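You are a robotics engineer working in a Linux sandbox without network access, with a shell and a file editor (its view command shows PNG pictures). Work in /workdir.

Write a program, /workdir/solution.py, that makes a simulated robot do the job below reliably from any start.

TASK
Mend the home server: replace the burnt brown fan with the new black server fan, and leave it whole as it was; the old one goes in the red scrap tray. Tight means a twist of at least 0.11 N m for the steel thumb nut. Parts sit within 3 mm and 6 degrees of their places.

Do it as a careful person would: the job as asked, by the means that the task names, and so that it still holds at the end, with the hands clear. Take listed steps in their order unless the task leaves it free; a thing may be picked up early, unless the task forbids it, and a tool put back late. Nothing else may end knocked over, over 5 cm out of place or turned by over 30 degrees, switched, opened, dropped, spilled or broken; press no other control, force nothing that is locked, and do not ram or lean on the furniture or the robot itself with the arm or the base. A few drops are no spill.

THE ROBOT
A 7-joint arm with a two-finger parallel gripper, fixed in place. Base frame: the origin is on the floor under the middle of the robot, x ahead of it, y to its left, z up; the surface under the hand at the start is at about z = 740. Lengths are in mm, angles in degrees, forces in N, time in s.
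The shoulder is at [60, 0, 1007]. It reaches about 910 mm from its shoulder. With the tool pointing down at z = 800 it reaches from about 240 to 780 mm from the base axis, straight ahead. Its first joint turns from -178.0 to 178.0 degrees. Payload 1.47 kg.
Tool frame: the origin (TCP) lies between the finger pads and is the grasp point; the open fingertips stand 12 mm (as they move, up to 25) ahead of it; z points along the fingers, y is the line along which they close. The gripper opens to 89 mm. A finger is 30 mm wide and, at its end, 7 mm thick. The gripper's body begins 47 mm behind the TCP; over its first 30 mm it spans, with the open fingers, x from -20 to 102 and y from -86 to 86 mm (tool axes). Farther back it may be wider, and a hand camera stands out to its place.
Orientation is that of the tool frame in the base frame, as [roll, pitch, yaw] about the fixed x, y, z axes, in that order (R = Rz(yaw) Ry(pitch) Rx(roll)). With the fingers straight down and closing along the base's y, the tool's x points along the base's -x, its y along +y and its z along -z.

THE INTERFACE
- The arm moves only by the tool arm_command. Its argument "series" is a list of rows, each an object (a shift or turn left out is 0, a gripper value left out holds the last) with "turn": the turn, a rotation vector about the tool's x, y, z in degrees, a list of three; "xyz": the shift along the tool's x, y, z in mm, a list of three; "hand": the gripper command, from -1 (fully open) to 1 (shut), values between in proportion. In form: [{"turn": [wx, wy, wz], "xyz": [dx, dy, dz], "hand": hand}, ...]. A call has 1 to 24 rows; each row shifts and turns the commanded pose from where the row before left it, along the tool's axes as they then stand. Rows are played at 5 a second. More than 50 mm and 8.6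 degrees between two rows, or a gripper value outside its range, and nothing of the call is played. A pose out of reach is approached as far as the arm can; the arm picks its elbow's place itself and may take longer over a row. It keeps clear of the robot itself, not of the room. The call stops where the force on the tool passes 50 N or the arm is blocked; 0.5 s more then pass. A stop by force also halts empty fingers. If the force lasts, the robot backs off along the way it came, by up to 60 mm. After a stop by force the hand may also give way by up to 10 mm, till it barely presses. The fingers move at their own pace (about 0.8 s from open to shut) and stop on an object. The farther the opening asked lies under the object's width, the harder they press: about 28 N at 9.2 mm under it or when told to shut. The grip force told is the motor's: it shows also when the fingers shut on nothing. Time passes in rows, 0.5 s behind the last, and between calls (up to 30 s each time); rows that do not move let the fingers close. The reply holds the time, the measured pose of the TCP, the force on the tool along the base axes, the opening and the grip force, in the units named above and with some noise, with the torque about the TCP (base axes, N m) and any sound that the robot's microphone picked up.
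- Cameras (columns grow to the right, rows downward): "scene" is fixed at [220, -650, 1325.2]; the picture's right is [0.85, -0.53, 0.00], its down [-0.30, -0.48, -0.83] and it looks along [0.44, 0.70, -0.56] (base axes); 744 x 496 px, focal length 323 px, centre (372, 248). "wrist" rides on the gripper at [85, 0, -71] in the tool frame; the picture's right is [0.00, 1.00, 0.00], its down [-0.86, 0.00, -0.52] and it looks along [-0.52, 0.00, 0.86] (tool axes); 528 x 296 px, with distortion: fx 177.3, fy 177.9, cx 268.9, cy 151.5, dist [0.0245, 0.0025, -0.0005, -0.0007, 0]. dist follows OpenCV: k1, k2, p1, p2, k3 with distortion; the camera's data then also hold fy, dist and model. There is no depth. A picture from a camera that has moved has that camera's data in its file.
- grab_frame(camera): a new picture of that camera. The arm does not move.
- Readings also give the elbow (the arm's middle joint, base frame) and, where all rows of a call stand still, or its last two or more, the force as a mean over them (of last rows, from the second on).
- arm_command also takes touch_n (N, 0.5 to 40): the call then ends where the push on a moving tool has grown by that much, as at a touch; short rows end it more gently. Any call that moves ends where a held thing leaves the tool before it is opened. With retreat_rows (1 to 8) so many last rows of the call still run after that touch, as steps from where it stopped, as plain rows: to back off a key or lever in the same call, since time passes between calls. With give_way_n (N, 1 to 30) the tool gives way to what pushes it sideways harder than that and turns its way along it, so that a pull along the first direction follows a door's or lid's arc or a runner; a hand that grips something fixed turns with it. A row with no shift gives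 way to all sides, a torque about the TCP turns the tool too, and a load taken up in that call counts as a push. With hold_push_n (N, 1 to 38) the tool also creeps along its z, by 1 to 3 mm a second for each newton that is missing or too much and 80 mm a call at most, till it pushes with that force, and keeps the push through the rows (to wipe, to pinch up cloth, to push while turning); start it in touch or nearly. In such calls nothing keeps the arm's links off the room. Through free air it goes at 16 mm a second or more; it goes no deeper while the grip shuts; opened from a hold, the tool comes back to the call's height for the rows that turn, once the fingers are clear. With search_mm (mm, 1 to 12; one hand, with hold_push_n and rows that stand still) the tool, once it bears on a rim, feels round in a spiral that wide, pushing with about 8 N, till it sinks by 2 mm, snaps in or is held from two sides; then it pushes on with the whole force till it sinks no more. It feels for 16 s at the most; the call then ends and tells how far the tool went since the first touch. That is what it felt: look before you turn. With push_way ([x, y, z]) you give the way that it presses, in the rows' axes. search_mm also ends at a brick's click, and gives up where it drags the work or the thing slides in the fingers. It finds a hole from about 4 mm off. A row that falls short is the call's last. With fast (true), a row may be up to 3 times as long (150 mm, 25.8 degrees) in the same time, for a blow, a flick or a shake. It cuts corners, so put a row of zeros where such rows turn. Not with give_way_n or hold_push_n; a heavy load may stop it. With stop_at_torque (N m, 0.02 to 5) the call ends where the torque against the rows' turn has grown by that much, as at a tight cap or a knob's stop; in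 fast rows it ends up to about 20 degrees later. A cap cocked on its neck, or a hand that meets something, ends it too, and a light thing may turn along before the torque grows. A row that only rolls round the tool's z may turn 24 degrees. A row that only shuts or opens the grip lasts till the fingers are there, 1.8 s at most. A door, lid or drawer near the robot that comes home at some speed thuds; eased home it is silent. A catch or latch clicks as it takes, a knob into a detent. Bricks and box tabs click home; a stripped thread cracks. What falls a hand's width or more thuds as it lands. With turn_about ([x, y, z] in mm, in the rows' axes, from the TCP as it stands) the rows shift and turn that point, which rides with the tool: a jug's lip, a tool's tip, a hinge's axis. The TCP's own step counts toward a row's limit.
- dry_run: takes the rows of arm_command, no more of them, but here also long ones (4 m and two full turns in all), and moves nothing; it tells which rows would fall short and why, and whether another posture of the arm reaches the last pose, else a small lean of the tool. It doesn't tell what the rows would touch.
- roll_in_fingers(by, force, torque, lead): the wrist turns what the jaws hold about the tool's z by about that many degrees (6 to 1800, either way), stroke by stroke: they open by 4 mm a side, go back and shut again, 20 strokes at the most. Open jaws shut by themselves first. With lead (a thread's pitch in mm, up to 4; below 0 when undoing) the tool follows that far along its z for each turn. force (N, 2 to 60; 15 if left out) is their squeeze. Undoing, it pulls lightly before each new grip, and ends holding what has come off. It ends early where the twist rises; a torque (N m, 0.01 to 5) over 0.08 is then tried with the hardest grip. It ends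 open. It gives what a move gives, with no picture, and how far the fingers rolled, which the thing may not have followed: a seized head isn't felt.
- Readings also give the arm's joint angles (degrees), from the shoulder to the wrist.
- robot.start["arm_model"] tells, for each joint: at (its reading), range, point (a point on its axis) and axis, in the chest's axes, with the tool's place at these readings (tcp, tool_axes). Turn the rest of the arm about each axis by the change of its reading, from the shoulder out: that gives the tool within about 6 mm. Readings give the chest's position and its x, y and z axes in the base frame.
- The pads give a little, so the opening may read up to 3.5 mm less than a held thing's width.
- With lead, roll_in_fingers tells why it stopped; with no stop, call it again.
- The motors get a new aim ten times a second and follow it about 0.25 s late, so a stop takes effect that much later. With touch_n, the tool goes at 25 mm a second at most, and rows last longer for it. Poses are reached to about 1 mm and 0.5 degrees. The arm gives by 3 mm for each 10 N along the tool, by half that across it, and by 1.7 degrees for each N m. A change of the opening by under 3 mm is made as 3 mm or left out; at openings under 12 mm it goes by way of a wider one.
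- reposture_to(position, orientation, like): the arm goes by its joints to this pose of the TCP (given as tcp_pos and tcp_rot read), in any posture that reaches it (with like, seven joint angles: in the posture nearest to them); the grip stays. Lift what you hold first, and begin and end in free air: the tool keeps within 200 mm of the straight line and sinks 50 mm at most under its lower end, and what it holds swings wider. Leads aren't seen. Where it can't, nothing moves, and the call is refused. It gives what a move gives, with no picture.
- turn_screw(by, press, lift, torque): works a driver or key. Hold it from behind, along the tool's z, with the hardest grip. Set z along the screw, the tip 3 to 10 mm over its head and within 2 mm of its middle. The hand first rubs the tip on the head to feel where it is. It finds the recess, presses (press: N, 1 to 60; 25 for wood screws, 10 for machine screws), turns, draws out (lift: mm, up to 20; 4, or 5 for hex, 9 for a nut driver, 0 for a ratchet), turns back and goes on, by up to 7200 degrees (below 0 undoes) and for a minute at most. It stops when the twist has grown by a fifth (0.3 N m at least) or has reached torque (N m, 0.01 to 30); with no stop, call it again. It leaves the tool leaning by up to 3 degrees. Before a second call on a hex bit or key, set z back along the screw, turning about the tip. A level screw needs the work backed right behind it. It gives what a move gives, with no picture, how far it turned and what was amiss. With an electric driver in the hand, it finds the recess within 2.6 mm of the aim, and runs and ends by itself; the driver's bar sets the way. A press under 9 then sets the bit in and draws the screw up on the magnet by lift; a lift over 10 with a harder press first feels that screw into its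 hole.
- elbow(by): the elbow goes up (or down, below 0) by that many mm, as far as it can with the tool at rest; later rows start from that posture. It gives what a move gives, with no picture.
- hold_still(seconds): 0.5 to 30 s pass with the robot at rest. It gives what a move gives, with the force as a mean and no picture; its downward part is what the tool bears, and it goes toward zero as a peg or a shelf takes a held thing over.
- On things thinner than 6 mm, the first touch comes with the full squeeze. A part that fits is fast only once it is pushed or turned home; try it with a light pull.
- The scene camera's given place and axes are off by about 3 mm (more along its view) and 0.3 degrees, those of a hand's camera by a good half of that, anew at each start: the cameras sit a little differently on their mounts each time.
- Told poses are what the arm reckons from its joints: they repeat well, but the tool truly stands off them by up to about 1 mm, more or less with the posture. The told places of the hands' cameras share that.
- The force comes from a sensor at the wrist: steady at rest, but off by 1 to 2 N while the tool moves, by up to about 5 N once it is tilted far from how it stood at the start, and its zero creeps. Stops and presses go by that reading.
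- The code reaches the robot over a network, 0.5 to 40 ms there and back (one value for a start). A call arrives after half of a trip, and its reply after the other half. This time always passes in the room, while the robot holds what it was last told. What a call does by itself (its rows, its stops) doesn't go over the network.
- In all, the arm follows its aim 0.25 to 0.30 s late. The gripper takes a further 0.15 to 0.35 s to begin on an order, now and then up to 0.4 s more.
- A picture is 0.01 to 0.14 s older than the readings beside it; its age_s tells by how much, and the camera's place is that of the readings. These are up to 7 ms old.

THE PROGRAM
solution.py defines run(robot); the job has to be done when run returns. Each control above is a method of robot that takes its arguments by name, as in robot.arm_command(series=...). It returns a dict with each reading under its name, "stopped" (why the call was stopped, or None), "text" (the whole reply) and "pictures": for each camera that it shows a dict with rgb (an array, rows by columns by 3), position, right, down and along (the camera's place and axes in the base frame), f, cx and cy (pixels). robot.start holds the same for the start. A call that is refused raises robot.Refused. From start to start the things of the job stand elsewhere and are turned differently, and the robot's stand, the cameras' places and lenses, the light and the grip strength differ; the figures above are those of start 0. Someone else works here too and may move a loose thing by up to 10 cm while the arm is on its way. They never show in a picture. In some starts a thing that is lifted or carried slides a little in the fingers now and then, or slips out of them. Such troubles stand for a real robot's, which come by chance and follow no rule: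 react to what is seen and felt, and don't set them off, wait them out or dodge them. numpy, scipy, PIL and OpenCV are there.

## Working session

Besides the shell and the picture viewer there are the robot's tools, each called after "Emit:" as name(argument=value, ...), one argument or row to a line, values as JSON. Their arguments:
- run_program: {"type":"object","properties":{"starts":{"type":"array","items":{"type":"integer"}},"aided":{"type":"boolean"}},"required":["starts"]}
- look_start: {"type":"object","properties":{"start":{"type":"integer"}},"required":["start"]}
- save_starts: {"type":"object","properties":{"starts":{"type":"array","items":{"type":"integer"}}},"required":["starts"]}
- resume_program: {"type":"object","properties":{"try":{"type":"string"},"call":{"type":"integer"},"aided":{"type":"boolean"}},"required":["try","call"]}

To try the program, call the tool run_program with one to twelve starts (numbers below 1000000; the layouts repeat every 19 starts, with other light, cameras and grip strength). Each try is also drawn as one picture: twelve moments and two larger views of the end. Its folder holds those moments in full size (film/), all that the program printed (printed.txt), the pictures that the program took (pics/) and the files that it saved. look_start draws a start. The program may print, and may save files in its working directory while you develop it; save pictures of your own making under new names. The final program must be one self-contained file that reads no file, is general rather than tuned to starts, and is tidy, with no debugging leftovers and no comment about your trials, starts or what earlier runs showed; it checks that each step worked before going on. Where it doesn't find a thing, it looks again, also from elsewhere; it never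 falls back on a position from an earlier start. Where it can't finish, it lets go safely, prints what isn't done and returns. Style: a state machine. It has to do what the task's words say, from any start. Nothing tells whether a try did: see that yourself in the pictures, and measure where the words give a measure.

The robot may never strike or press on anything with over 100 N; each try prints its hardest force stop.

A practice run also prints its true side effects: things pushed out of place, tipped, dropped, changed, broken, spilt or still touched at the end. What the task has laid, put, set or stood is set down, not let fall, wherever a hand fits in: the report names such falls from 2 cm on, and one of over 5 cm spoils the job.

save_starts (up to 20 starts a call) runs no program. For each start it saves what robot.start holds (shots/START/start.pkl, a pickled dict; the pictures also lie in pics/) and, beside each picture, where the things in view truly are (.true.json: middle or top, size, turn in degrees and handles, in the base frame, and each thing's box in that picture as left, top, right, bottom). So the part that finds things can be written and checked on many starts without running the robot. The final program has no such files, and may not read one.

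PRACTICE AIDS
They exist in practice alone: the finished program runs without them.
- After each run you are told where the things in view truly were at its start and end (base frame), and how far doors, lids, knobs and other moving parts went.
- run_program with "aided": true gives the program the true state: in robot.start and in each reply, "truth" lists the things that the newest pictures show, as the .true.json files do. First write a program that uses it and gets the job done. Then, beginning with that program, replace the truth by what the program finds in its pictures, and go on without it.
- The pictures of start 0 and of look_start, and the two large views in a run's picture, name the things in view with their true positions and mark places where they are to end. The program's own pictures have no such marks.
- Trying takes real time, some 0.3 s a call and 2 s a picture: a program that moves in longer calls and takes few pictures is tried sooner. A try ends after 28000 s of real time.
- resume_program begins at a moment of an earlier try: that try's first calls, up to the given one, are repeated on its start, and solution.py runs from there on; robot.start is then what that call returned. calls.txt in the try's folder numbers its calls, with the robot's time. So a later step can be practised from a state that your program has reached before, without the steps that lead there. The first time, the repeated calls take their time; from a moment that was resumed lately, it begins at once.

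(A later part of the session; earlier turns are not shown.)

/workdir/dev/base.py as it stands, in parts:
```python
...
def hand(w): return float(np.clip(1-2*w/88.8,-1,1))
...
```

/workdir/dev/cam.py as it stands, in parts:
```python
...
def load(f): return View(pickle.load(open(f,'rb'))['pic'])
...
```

View /tmp/v/a.png

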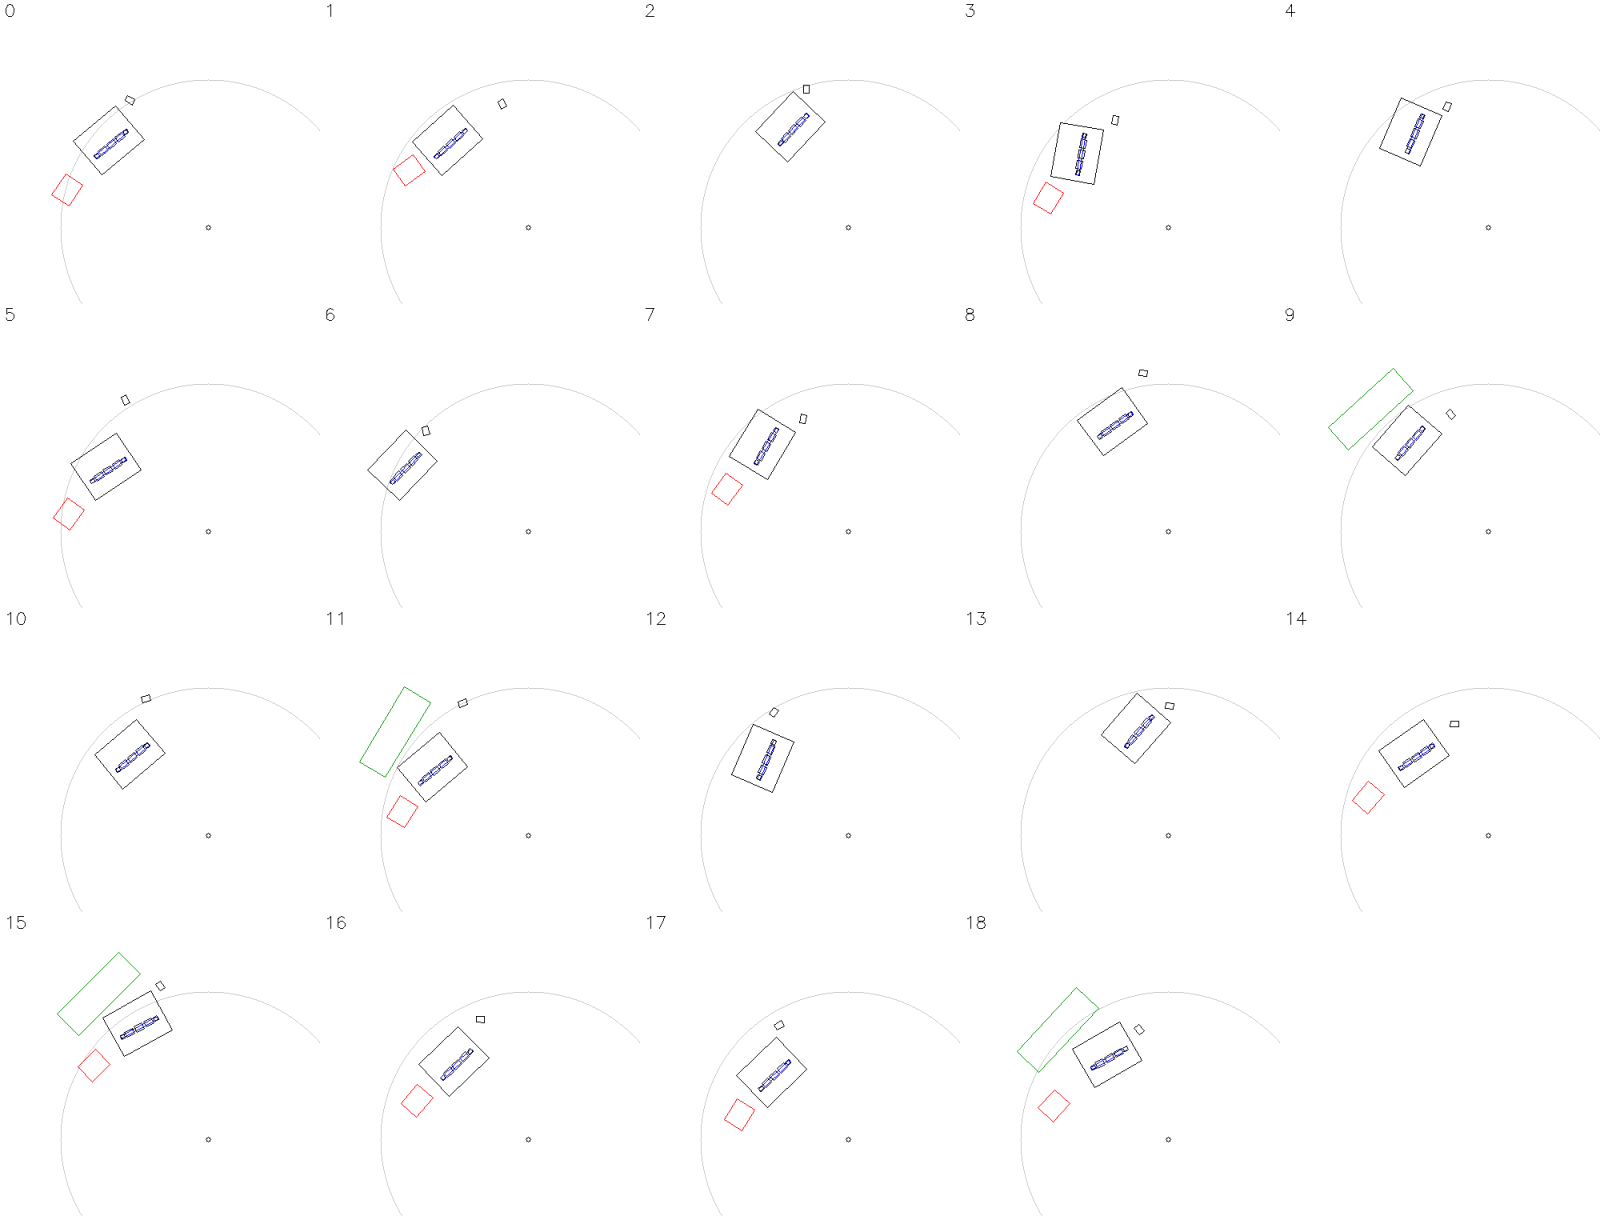

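```bash
cd /workdir && python -c "
import pickle,numpy as np
for s in (0,5):
    d=pickle.load(open(f'shots/{s}/start.pkl','rb'))
    print([k for k in d]); m=d['arm_model']; print(m); print(d['chest position'] if 'chest position' in d else '')
print({k:(v if k!='rgb' else v.shape) for k,v in d['pictures']['wrist'].items()})
"; grep -h -i "reach\|short" runs/007_start{5,8,15}/printed.txt | cut -c1-420 | head -8
```

```text
['stopped', 'text', 'time_s', 'tcp_pos', 'tcp_rot', 'force', 'wrist_torque', 'grip_width', 'finger_force', 'joint angles', 'elbow', 'chest position', 'chest axes', 'pictures', 'arm_model']
{'at': [73.01, 2.37, 1.64, 97.51, -0.1, 80.17, -105.39], 'range': [[-175.0, 175.0], [-116.0, 118.0], [-175.0, 175.0], [-3.0, 181.0], [-175.0, 175.0], [-95.0, 178.0], [-175.0, 175.0]], 'point': [[60.0, 0.0, 0.0], [60.0, 0.0, 0.0], [63.5, 11.6, 292.7], [77.4, 62.2, 290.6], [170.3, 400.4, 308.2], [170.3, 400.4, 308.2], [190.4, 473.6, 211.1]], 'axis': [[0.0, 0.0, 1.0], [-0.9563, 0.2923, 0.0], [0.0121, 0.0395, 0.9991], [-0.9643, 0.2648, 0.0012], [0.2607, 0.9501, -0.1715], [-0.9644, 0.2645, -0.0006], [0.0004, -0.0009, -1.0]], 'slides': [False, False, False, False, False, False, False], 'tcp': [190.5, 473.4, 61.3], 'tool_axes': [[-1.0, -0.0009, -0.0004], [-0.0009, 1.0, -0.0009], [0.0004, -0.0009, -1.0]]}
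[-0.1, 0.1, 1007.0]
['stopped', 'text', 'time_s', 'tcp_pos', 'tcp_rot', 'force', 'wrist_torque', 'grip_width', 'finger_force', 'joint angles', 'elbow', 'chest position', 'chest axes', 'pictures', 'arm_model']
{'at': [78.61, -3.55, 3.32, 114.51, 0.19, 69.08, -98.18], 'range': [[-175.0, 175.0], [-116.0, 118.0], [-175.0, 175.0], [-3.0, 181.0], [-175.0, 175.0], [-95.0, 178.0], [-175.0, 175.0]], 'point': [[60.0, 0.0, 0.0], [60.0, 0.0, 0.0], [56.4, -17.8, 292.4], [63.8, 34.1, 295.7], [112.8, 378.2, 245.5], [112.8, 378.2, 245.5], [123.6, 453.3, 148.4]], 'axis': [[0.0, 0.0, 1.0], [-0.9803, 0.1976, 0.0], [-0.0122, -0.0607, 0.9981], [-0.9901, 0.1405, -0.0036], [0.1325, 0.9244, -0.3578], [-0.9899, 0.1417, -0.0005], [0.0004, -0.0009, -1.0]], 'slides': [False, False, False, False, False, False, False], 'tcp': [123.7, 453.2, -1.3], 'tool_axes': [[-1.0, -0.0006, -0.0004], [-0.0006, 1.0, -0.0009], [0.0004, -0.0009, -1.0]]}
[0.0, 0.1, 1007.0]
{'position': array([  39.4,  452.6, 1077.3]), 'right': array([ 3.e-04,  1.e+00, -6.e-04]), 'down': array([ 0.8558, -0.    ,  0.5174]), 'along': array([ 5.174e-01, -6.000e-04, -8.558e-01]), 'f': 177.3, 'cx': 268.9, 'cy': 151.5, 'fy': 177.9, 'dist': array([ 0.0245,  0.0025, -0.0005, -0.0007,  0.    ]), 'model': 'radial', 'age_s': 0.123, 'rgb': (296, 528, 3)}
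go e=[-28.4 -18.    4.3] |t 50.2 [663.6, 379.0, 884.3] [179.9, -0.1, 152.2] F [0.0, -0.5, 0.6] T [0.07, -0.01, 0.0] w 46.4 0.0 J3,7 [-5.4, -121.2] out of reach, approached as far as the arm can: row 4 (row 4: the arm is stretched; short by 34.0 mm and 0.0 degrees)
go e=[-29.4 -18.5  -7.2] |t 53.9 [662.6, 378.5, 892.8] [179.9, 0.0, 152.2] F [0.1, 0.0, 0.1] T [0.0, 0.02, 0.0] w 46.4 0.0 J3,7 [-4.0, -120.9] out of reach, approached as far as the arm can: row 2 (row 2: the arm is stretched; short by 12.0 mm and 0.0 degrees)
go e=[-56.5  -8.9   7.2] |t 52.7 [764.5, 110.1, 887.2] [179.8, -0.1, 128.8] F [0.0, 0.0, 0.2] T [-0.01, -0.01, 0.0] w 46.4 0.2 J3,7 [0.2, -119.9] out of reach, approached as far as the arm can: row 3 (row 3: the arm is stretched; short by 20.0 mm and 0.0 degrees)
go e=[-58.1  -8.7  -4.1] |t 56.3 [762.9, 110.3, 895.9] [179.7, 0.0, 128.8] F [0.1, -0.2, -0.1] T [0.02, 0.02, 0.0] w 46.4 0.0 J3,7 [-0.1, -120.0] out of reach, approached as far as the arm can: row 2 (row 2: the arm is stretched; short by 12.0 mm and 0.0 degrees)
go e=[-57.9 -17.2   7.5] |t 53.1 [740.1, 210.8, 887.5] [180.0, -0.1, 137.4] F [0.0, -0.1, 0.1] T [0.01, 0.0, 0.0] w 45.9 0.0 J3,7 [1.9, -119.9] out of reach, approached as far as the arm can: row 3 (row 3: the arm is stretched; short by 23.0 mm and 0.0 degrees)
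go e=[-59.  -17.9  -3.5] |t 56.9 [739.0, 210.1, 896.5] [179.9, 0.0, 137.4] F [0.0, 0.0, -0.1] T [-0.01, 0.0, 0.0] w 45.9 0.2 J3,7 [2.3, -119.8] out of reach, approached as far as the arm can: row 2 (row 2: the arm is stretched; short by 12.0 mm and 0.0 degrees)
```

```bash
cd /workdir && sed -n '/^def run/,$p' runs/006_start9/solution.py | tail -42; tail -16 runs/006_start9/printed.txt | cut -c1-330
```

```text
    for du,dv in ((1.5,0),(0,1.5),(-3,0),(0,-3)):
        print('FAN',du,dv)
        a.go(at(c+u*du+v*dv,810),step=10); a.go(at(a.cp,780),step=1.5,touch_n=6)
        if a.p[2]>792: search()
        a.snap('g4',show=['fan'])
        if dv==-3: break
        a.go(at(a.cp,815),step=3)
    a.go(at(a.cp,780),step=1,touch_n=20); a.grip(45); a.go(at(c,860)); a.snap('g5',show=['fan'])
    b=np.array([716,198.9,0])
    a.repost(at(c,900),yaw+180); a.go(at(b,860),w=30); a.go(at(b,790)); a.go(at(b,770.5),step=3,touch_n=5); a.grip(0); a.go(at(b,860)); a.go(at(c,860)); a.snap('k0',show=['bar'])
    for du,dv,dy in ((1.5,0,0),(0,2,0),(0,0,1.3),(0,0,0)):
        print('BAR',du,dv,dy)
        a.go(at(c+u*du+v*dv,835),down(yaw+180+dy),step=10); a.snap('k1'); a.go(at(a.cp,805),step=1.5,touch_n=5)
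        if a.p[2]>818: search()
        a.snap('k2',show=['bar'])
        if (du,dv,dy)==(0,0,0): break
        a.go(at(a.cp,840),step=3)
    a.grip(30); a.go(at(c,860)); a.snap('k3',show=['bar'])
    n=np.array([357.8,496.8,0]); s=c-u*90
    a.go(at(n,860),w=36); a.go(at(n,790)); a.go(at(n,766.5),step=3,touch_n=5); a.grip(0); a.snap('m0'); a.go(at(n,860)); a.go(at(s,860)); a.snap('m1',show=['nut'])
    for du,dv in ((1.5,0),(0,-3),(0,0)):
        print('NUT',du,dv)
        a.go(at(s+u*du+v*dv,833),step=10); a.go(at(a.cp,805),step=1.5,touch_n=4)
        if a.p[2]>822: search(push=8)
        a.snap('m2',show=['nut'])
        if (du,dv)==(0,0): break
        a.go(at(a.cp,840),step=3)
    az=np.degrees(np.arctan2(s[1],s[0]-60))
    def roll(deg,dz=0,**kw):
        k=int(np.ceil(abs(deg)/24)); rows=[{'turn':[0,0,deg/k],'xyz':[0,0,dz/k]}]*k
        a.last=robot.arm_command(series=rows,**kw); a.log('  roll %d'%deg)
    for i in range(13):
        a.grip(14)
        roll(200,0.44,stop_at_torque=0.12)
        a.snap('m3',show=['nut'])
        if a.last['stopped']: break
        a.grip(30); roll(-200)
    for tq in (0.05,0.05,0.1,0.1,0.2,0.3):
        a.grip(0)
        a.last=robot.arm_command(series=[{'turn':[0,0,2]}]*15,stop_at_torque=tq); a.log('  tighten %s'%tq)
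        a.snap('m4',show=['nut'])
    a.grip(36); a.sync(); a.go(at(a.p,880))
    T m4 steel thumb nut [318.0, 453.0, 746.0] 135.0 0 [20.0, 20.0, 13.0]
    T m4 steel thumb nut [415.0, 432.0, 794.0] -28.0 0 [20.0, 20.0, 13.0]
grip 0 |t 804.6 [415.5, 431.0, 818.3] [-179.1, 1.0, -50.4] F [0.2, -0.2, -0.1] T [-0.01, 0.02, 0.01] w 18.4 27.4 J3,7 [-20.2, 91.2] 
  tighten 0.1 |t 805.5 [415.4, 431.1, 818.3] [-179.1, 0.9, -50.8] F [0.2, -0.3, 0.1] T [0.0, 0.02, 0.04] w 18.4 28.0 J3,7 [-20.2, 91.7] stopped in row 2: the torque grew by the amount asked; the commanded pose is now the measured one
    T m4 steel thumb nut [318.0, 453.0, 746.0] 135.0 0 [20.0, 20.0, 13.0]
    T m4 steel thumb nut [415.0, 432.0, 794.0] -28.0 0 [20.0, 20.0, 13.0]
grip 0 |t 806.3 [415.4, 431.1, 818.3] [-179.1, 0.9, -50.8] F [0.3, -0.2, -0.1] T [0.03, 0.02, 0.03] w 18.4 27.8 J3,7 [-20.2, 91.7] 
  tighten 0.2 |t 809.9 [415.3, 431.0, 818.3] [-179.3, 1.0, -65.1] F [-0.1, -0.1, 0.0] T [-0.02, 0.04, -0.03] w 18.9 28.0 J3,7 [-22.6, 105.1] stopped in row 8: the torque grew by the amount asked; the commanded pose is now the measured one
    T m4 steel thumb nut [318.0, 453.0, 746.0] 135.0 0 [20.0, 20.0, 13.0]
    T m4 steel thumb nut [415.0, 432.0, 794.0] -41.0 0 [20.0, 20.0, 13.0]
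grip 0 |t 810.7 [415.3, 431.0, 818.3] [-179.3, 1.0, -65.0] F [0.0, 0.0, -0.1] T [-0.01, 0.01, 0.0] w 18.9 27.9 J3,7 [-22.6, 105.0] 
  tighten 0.3 |t 813.1 [415.2, 431.1, 818.3] [-179.4, 0.9, -72.6] F [0.2, -0.2, 0.0] T [0.03, 0.06, -0.03] w 18.9 27.6 J3,7 [-23.9, 112.2] stopped in row 6: the torque grew by the amount asked; the commanded pose is now the measured one
    T m4 steel thumb nut [318.0, 453.0, 746.0] 135.0 0 [20.0, 20.0, 13.0]
    T m4 steel thumb nut [415.0, 432.0, 794.0] -48.0 0 [20.0, 20.0, 13.0]
grip 36 |t 814.3 [415.2, 431.1, 818.3] [-179.4, 0.9, -72.4] F [0.2, 0.0, -0.1] T [0.0, 0.03, 0.01] w 36.0 0.1 J3,7 [-23.8, 112.0] 
go e=[-0.3 -0.6 -0.6] |t 815.3 [414.9, 430.5, 879.4] [-179.4, 0.8, -72.4] F [0.0, 0.0, -0.5] T [0.0, 0.0, 0.02] w 36.0 0.0 J3,7 [-25.4, 114.4] 
```

```bash
mkdir -p /workdir/dev/src && cd /workdir && cat > dev/src/a_head.py <<'E'
"""Replace the burnt fan of the home server: nuts off, bar off, fans swapped, bar on, nuts tight."""
from dataclasses import dataclass

import cv2
import numpy as np
from scipy.optimize import least_squares
from scipy.spatial.transform import Rotation

# The parts, in mm. Heights count from the table.
STUD_SPAN = 180.0
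NUT_TOP = 60.5
NUT_HEIGHT = 13.0
NUT_WIDTH = 20.0
PITCH = 0.8
BAR_SEAT = 45.0
BAR_SIZE = (204.0, 14.0)
BAR_PLATE = 3.0
HANDLE_WIDTH = 12.0
FAN_SIZE = (40.0, 28.0)
FAN_HEIGHT = 40.0
FAN_SEAT = 5.0
FAN_SLOTS = (-52.0, 0.0, 52.0)
ARROW_OFFSET = 14.0
CASE_SIZE = (264.0, 213.0)
CASE_OFFSET = 21.0
TRAY_SIZE = (120.0, 100.0)
TRAY_FLOOR = 4.0
TRAY_RIM = 28.0

# The hand.
FULL_OPENING = 88.8
FINGER_TIP = 25.0
UP = np.array([0.0, 0.0, 1.0])


# ---------------------------------------------------------------- geometry

def wrap(angle, period=360.0):
    return (angle + period / 2) % period - period / 2


def heading(vector):
    return float(np.degrees(np.arctan2(vector[1], vector[0])))


def towards(angle):
    return np.array([np.cos(np.radians(angle)), np.sin(np.radians(angle))])


def at(point, z):
    return np.array([point[0], point[1], z], float)


def distance(a, b):
    return float(np.hypot(a[0] - b[0], a[1] - b[1]))


def pointing_down(facing, lean=0.0):
    """Tool axes: camera side towards `facing`, fingertips swung that way by `lean` degrees."""
    x = at(towards(facing), 0)
    upright = np.column_stack([x, np.cross(-UP, x), -UP])
    return upright @ Rotation.from_euler('y', lean, degrees=True).as_matrix()


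class Frame:
    """A place and a direction on the table; u runs along the direction, v to its left."""

    def __init__(self, origin, yaw=0.0):
        self.origin = np.array(origin[:2], float)
        self.yaw = float(yaw)
        self.axes = np.array([towards(yaw), towards(yaw + 90)])

    def point(self, u, v=0.0):
        return self.origin + np.multiply.outer(u, self.axes[0]) + np.multiply.outer(v, self.axes[1])

    def local(self, points):
        return (np.asarray(points)[..., :2] - self.origin) @ self.axes.T

    def moved(self, u, v=0.0, turn=0.0):
        return Frame(self.point(u, v), self.yaw + turn)

    def gap(self, points, size):
        """Distance of the points from a rectangle of this size round the origin."""
        outside = np.maximum(np.abs(self.local(points)) - np.divide(size, 2), 0)
        return np.linalg.norm(outside, axis=-1)


E
cat > dev/src/b_view.py <<'E'
# ---------------------------------------------------------------- pictures

class View:
    """A picture and its camera; `mount` is the camera's turn and shift away from its told place."""

    def __init__(self, picture, mount=np.zeros(6)):
        self.picture = picture
        self.rgb = np.asarray(picture['rgb'])
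        told = np.array([picture['right'], picture['down'], picture['along']], float)
        self.axes = Rotation.from_rotvec(mount[:3], degrees=True).as_matrix() @ told
        self.position = np.asarray(picture['position'], float) + mount[3:] @ told
        self.focal = np.array([picture['f'], picture.get('fy', picture['f'])], float)
        self.centre = np.array([picture['cx'], picture['cy']], float)
        self.lens = np.array(picture.get('dist', np.zeros(5)), float)
        self.clear = np.ones(self.rgb.shape[:2], np.uint8)

    def project(self, points):
        seen = (np.asarray(points, float) - self.position) @ self.axes.T
        depth = np.maximum(seen[..., 2], 1.0)
        x, y = seen[..., 0] / depth, seen[..., 1] / depth
        k1, k2, p1, p2, k3 = self.lens
        r = np.minimum(x * x + y * y, 9.0)
        gain = 1 + r * (k1 + r * (k2 + r * k3))
        bent = np.stack([x * gain + 2 * p1 * x * y + p2 * (r + 2 * x * x),
                         y * gain + 2 * p2 * x * y + p1 * (r + 2 * y * y)], -1)
        return np.clip(bent * self.focal + self.centre, -5000, 5000)

    def hide(self, corners):
        """Leaves out the part of the picture that a convex body covers."""
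        outline = cv2.convexHull(np.round(self.project(corners)).astype(np.int32))
        cv2.fillConvexPoly(self.clear, outline, 0)

    def hide_fingers(self, tcp, axes, opening):
        pad, tip = opening / 2, finger_tip(opening)
        for side in (-1, 1):
            finger = [(x, side * y, z) for x in (-17, 17)
                      for y, z in ((pad - 1, tip + 2), (pad + 10, tip + 2), (pad - 1, -20), (pad + 20, -20))]
            link = [(x, side * y, z) for x in (-20, 20)
                    for y, z in ((pad, tip - 38), (pad + 26, tip - 38), (min(pad, 20), -50), (pad + 52, -50))]
            self.hide(tcp + np.array(finger) @ axes.T)
            self.hide(tcp + np.array(link) @ axes.T)
        self.hide(tcp + np.array([(x, y, z) for x in (-20, 22) for y in (-86, 86) for z in (-44, -70)]) @ axes.T)


def finger_tip(opening):
    """How far the fingertips stand ahead of the TCP."""
    return float(np.interp(opening, (28, 45, 60, 89), (FINGER_TIP, 23.5, 21, 12)))


class Plan:
    """What a view shows of a level plane, as seen from straight above; columns run along u, rows along v."""

    def __init__(self, view, frame, z, half, step):
        self.frame, self.step = frame, step
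        self.middle = np.round(np.broadcast_to(half, 2) / step).astype(int)
        self.u, self.v = np.meshgrid(*[np.arange(-n, n + 1) * step for n in self.middle])
        self.xy = frame.point(self.u, self.v)
        pixels = view.project(np.dstack([self.xy, np.full(self.u.shape, z)])).astype(np.float32)
        self.rgb = cv2.remap(view.rgb, pixels, None, cv2.INTER_CUBIC,
                             borderMode=cv2.BORDER_REPLICATE).astype(np.float32)
        self.seen = cv2.remap(view.clear, pixels, None, cv2.INTER_NEAREST) > 0
        self.grey = self.rgb.mean(axis=2)

    def point(self, column, row):
        return self.frame.point((column - self.middle[0]) * self.step, (row - self.middle[1]) * self.step)

    def ring_mean(self, image, inner, outer):
        n = int(outer / self.step) + 1
        radius = np.hypot(*np.mgrid[-n:n + 1, -n:n + 1]) * self.step
        ring = np.clip(np.minimum(radius - inner, outer - radius) / self.step + 0.5, 0, 1)
        return cv2.filter2D(image.astype(np.float32), -1, (ring / ring.sum()).astype(np.float32))


def peak(score):
    """Column and row of the highest score, finer than a pixel, and that score."""
    row, column = np.unravel_index(np.argmax(score[1:-1, 1:-1]), np.subtract(score.shape, 2))
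    near = score[row:row + 3, column:column + 3]
    shifts = [np.clip((a - c) / min(2 * (a - 2 * b + c), -1e-9), -0.5, 0.5) for a, b, c in (near[1], near[:, 1])]
    return column + 1 + shifts[0], row + 1 + shifts[1], float(near[1, 1])


def find_nut(view, guess, z, within):
    """The middle of a nut's top face near the guess: an even, colourless disc round a dark hole."""
    step = 0.4 if within < 25 else 0.8
    plan = Plan(view, Frame(guess), z, within + 15, step)
    face = plan.ring_mean(plan.grey, 4.2, 8.2)
    unevenness = np.sqrt(np.maximum(plan.ring_mean(plan.grey ** 2, 4.2, 8.2) - face ** 2, 0))
    hole = face - plan.ring_mean(plan.grey, -1, 3.0)
    outline = np.sqrt(np.maximum(plan.ring_mean(plan.grey ** 2, 11.5, 14) + face ** 2
                                 - 2 * face * plan.ring_mean(plan.grey, 11.5, 14), 0))
    tint = plan.ring_mean(np.ptp(plan.rgb, axis=2), 4.2, 8.2)
    score = hole / (unevenness + 0.03 * face + 1)
    score *= (outline > 0.1 * face) & (tint < 0.33 * face) & (plan.ring_mean(plan.seen, -1, 7) > 0.99)
    score *= np.hypot(plan.u, plan.v) <= within
    column, row, best = peak(score)
    if best < 1.2:
        return None
    close = distance_map(plan, column, row) < 2.0
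    column, row, _ = peak(cv2.GaussianBlur(hole, (0, 0), 0.8 / step) * close)
    return plan.point(column, row)


def distance_map(plan, column, row):
    return np.hypot(plan.u - (column - plan.middle[0]) * plan.step, plan.v - (row - plan.middle[1]) * plan.step)


def calibrate(sightings, bar, z):
    """Fits the hand camera's mount and the bar's frame to sightings (picture, side, pixel) of the two nuts."""
    def misfit(values):
        frame = bar.moved(*values[6:])
        errors = [View(picture, values[:6]).project(at(frame.point(side * STUD_SPAN / 2), z)) - pixel
                  for picture, side, pixel in sightings]
        return np.concatenate([np.ravel(errors) / 0.4, values[:3] / 0.3, values[3:6] / 2.0])

    fit = least_squares(misfit, np.zeros(9), loss='soft_l1', f_scale=2.0)
    return fit.x[:6], bar.moved(*fit.x[6:]), 0.4 * float(np.median(np.abs(fit.fun[:-6])))


E
cat > dev/t_common.py <<'E'
import glob,pickle,json,sys,os,numpy as np,cv2
import types
sol=types.ModuleType('sol'); sys.modules['sol']=sol
exec(''.join(open(f).read() for f in sorted(glob.glob('/workdir/dev/src/*.py'))),sol.__dict__)
from sol import *
def rm(r): return Rotation.from_euler('xyz',r,degrees=True).as_matrix()
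def L(path,mount=np.zeros(6)):
    d=pickle.load(open('/workdir/runs/'+path+'.pkl','rb')); V=View(d['pic'],mount); V.hide_fingers(np.array(d['tcp_pos']),rm(d['tcp_rot']),d['w']); V.d=d; return V
def truth(V,name): return [t for t in V.d['truth'] if name in t['name'] and 'centre' in t]
def show(ims,n,f='/tmp/v/a.png',sc=1):
    ims=[np.clip(i if i.ndim==3 else np.dstack([i]*3),0,255).astype(np.uint8) for i in ims]
    h=max(i.shape[0] for i in ims);w=max(i.shape[1] for i in ims)
    S=np.zeros((h*((len(ims)+n-1)//n),w*n,3),np.uint8)
    for k,i in enumerate(ims): S[k//n*h:k//n*h+i.shape[0],k%n*w:k%n*w+i.shape[1]]=i
    cv2.imwrite(f,cv2.resize(S[:,:,::-1],None,fx=sc,fy=sc,interpolation=cv2.INTER_AREA if sc<1 else cv2.INTER_CUBIC))
STS=(2,4,5,6,8,13,15,17)
np.set_printoptions(precision=2,suppress=True,linewidth=200)
E
cat > dev/t_cal.py <<'E'
from t_common import *
cal={}
for st in STS:
    V=L(f'007_start{st}/c0'); b=truth(V,'bar')[0]; bar=Frame(b['centre'],b['yaw'])
    S=[];names=[]
    for i in range(10):
        V=L(f'007_start{st}/c{i}')
        for side in(-1,1):
            p=find_nut(V,bar.point(side*90),800.5,12)
            if p is not None: S.append((V.picture,side,V.project(at(p,800.5)))); names.append(f'{i}{"-+"[side>0]}')
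    m,f,res=calibrate(S,bar,800.5); cal[st]=(m,f.origin,f.yaw)
    print(st,len(S),'mount',m,'bar',bar.local(f.origin),round(f.yaw-bar.yaw,2),'res',round(res,2))
    out=[]
    for (pic,side,px),nm in zip(S,names):
        p=find_nut(View(pic,m),f.point(side*90),800.5,6); e=f.local(p)-(side*90,0); out.append(f'{nm}:{e[0]:.1f},{e[1]:.1f}')
    print('    ',' '.join(out))
pickle.dump(cal,open('/workdir/dev/cal.pkl','wb'))
ims=[]
for p in ('007_start2/c0','007_start4/c0','007_start5/f1','007_start13/f1','005_start9/h0','005_start9/b5'):
    V=L(p); im=V.rgb.copy(); im[V.clear==0,0]+=70; ims.append(im)
show(ims,3)
E
cd dev && time python t_cal.py
```

```text
2 18 mount [-0.08  0.08  0.03  2.09 -1.66  4.29] bar [ 0.47 -0.02] -0.38 res 0.11
     0-:0.1,-0.1 0+:-0.2,-0.2 1-:-0.1,-0.0 1+:0.2,0.2 2-:-0.1,0.0 2+:0.3,-0.0 3+:0.1,-0.1 4-:0.2,0.3 4+:0.1,0.1 5-:0.4,-0.1 5+:0.2,-0.1 6-:-0.2,-0.1 6+:-0.1,0.1 7-:-0.1,0.1 7+:-0.1,0.0 8-:0.0,-0.0 9-:-0.1,-0.1 9+:0.1,-0.0
4 18 mount [ 0.01  0.03 -0.14  0.11 -1.07 -2.12] bar [-0.81  0.45] 0.18 res 0.09
     0-:0.1,-0.1 0+:-0.2,-0.1 1-:0.1,0.1 1+:0.0,0.1 2-:-0.1,0.0 2+:-0.4,-0.1 3+:0.2,0.0 4-:0.1,-0.1 4+:0.3,0.0 5-:0.1,0.2 5+:-0.1,0.1 6-:0.1,0.1 6+:0.1,-0.0 7-:0.1,0.1 7+:-0.0,-0.1 8-:-0.0,0.1 9-:-0.0,-0.1 9+:0.1,0.1
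5 18 mount [ 0.08 -0.21  0.18  2.64 -1.7   0.5 ] bar [ 0.4  -0.19] -0.28 res 0.13
     0-:0.1,0.2 0+:0.2,0.3 1-:0.2,-0.1 1+:-0.4,-0.0 2-:-0.1,-0.1 2+:0.0,0.1 3+:-0.0,0.0 4-:-0.0,0.2 4+:-0.2,0.3 5-:0.5,-0.1 5+:0.1,-0.1 6-:0.2,0.0 6+:-0.2,0.2 7-:-0.4,-0.1 7+:-0.0,-0.1 8-:-0.0,0.2 9-:0.1,-0.1 9+:0.1,-0.2
6 15 mount [-0.04 -0.19  0.19 -0.04 -1.05  1.47] bar [-0.15  0.03] -0.23 res 0.09
     0+:-0.2,-0.2 1-:-0.1,0.1 1+:-0.3,0.0 2+:0.2,0.1 3+:-0.0,-0.0 4-:-0.1,-0.3 4+:0.2,-0.1 5-:-0.2,0.9 5+:-0.1,-0.2 6-:-0.1,0.1 6+:0.1,0.1 7-:0.1,0.0 7+:0.1,0.1 8-:-0.1,-0.3 9+:-0.4,-0.0
8 18 mount [ 0.05  0.06 -0.11  0.45 -1.6   0.11] bar [-0.01  0.21] 0.36 res 0.08
     0-:-0.2,-0.0 0+:-0.1,0.1 1-:0.0,0.1 1+:0.3,-0.0 2-:0.1,-0.1 2+:-0.1,-0.0 3+:-0.1,-0.1 4-:0.0,-0.1 4+:0.1,0.1 5-:-0.2,0.1 5+:0.1,0.1 6-:0.2,0.0 6+:0.1,0.0 7-:-0.1,-0.0 7+:-0.1,-0.1 8-:-0.1,0.0 9-:0.0,0.0 9+:0.3,0.2
13 18 mount [-0.01 -0.3  -0.05 -0.79 -3.07 -0.62] bar [-0.46 -0.05] -0.02 res 0.12
     0-:0.1,-0.2 0+:-0.4,-0.3 1-:0.1,0.1 1+:-0.5,-0.1 2-:0.2,0.1 2+:-0.0,0.0 3+:-0.2,0.1 4-:0.1,0.1 4+:0.1,0.1 5-:-0.0,0.2 5+:0.0,0.1 6-:-1.4,0.0 6+:-0.3,0.0 7-:-0.2,0.0 7+:0.0,-0.1 8-:0.1,0.0 9-:-0.3,-0.2 9+:-0.5,-0.1
15 18 mount [ 0.03 -0.07  0.11  0.63 -3.51 -1.11] bar [-0.04  0.28] -0.42 res 0.1
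     0-:0.0,0.2 0+:-0.2,0.1 1-:0.1,-0.0 1+:0.3,-0.0 2-:-0.1,-0.1 2+:-0.1,-0.1 3+:-0.1,-0.1 4-:0.1,-0.0 4+:0.2,0.1 5-:0.3,0.3 5+:0.0,0.2 6-:0.4,-0.0 6+:-0.3,0.1 7-:-0.0,0.1 7+:-0.0,-0.2 8-:-0.1,-0.1 9-:0.1,-0.1 9+:-0.0,-0.1
17 18 mount [ 0.01 -0.17  0.02  1.11 -2.38  4.74] bar [-0.16 -0.6 ] -0.25 res 0.08
     0-:0.0,-0.3 0+:0.2,-0.3 1-:0.3,-0.1 1+:0.2,-0.0 2-:-0.1,0.0 2+:-0.3,0.1 3+:0.1,0.2 4-:-0.0,0.0 4+:0.0,0.1 5-:0.1,-0.2 5+:-0.0,-0.1 6-:0.4,0.0 6+:-0.0,0.0 7-:0.0,-0.0 7+:-0.0,-0.0 8-:0.0,0.3 9-:0.0,0.0 9+:0.2,0.1
real	0m5.460s
user	0m4.960s
sys	0m0.486s
```

View /tmp/v/a.png

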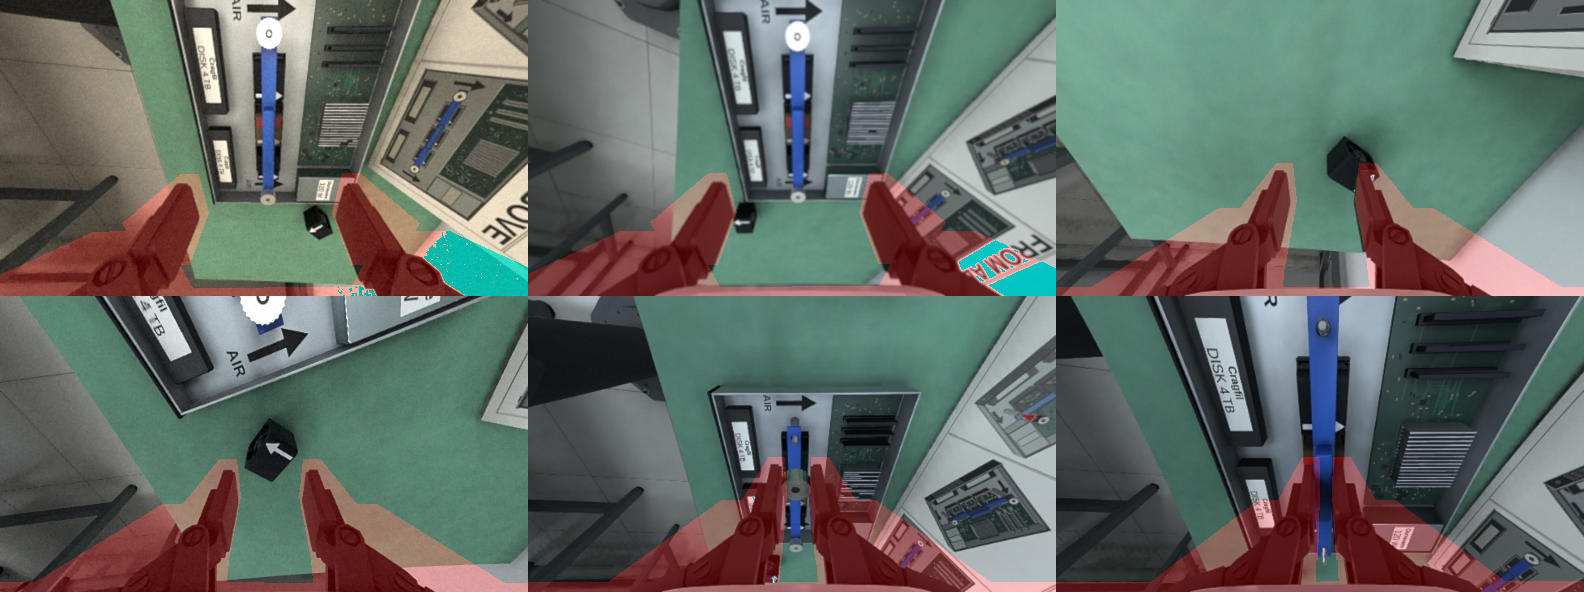

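```bash
cd /workdir/dev && cat > t_arrow.py <<'E'
from t_common import *
cal=pickle.load(open('cal.pkl','rb'))
ims=[]
for st,nm in ((2,'f0'),(2,'f1'),(4,'f1'),(6,'f1'),(13,'f1'),(17,'f1'),(2,'c5'),(2,'c6'),(13,'c6'),(4,'c6')):
    V=L(f'007_start{st}/{nm}',cal[st][0]); f=[t for t in truth(L(f'007_start{st}/o0'),'black') if t['centre'][2]<762][0]
    P=Plan(V,Frame(f['centre'],f['yaw']),780,30,0.2); im=(P.rgb/255).clip(0,1)**0.6*255
    for x in range(-30,31,10):
        im[150+x*5 if abs(x)<30 else 0,::6]=(255,255,0); im[::6,150+x*5 if abs(x)<30 else 0]=(255,255,0)
    ims.append(im)
show(ims,5)
E
python t_arrow.py
```

```text
(no output)
```

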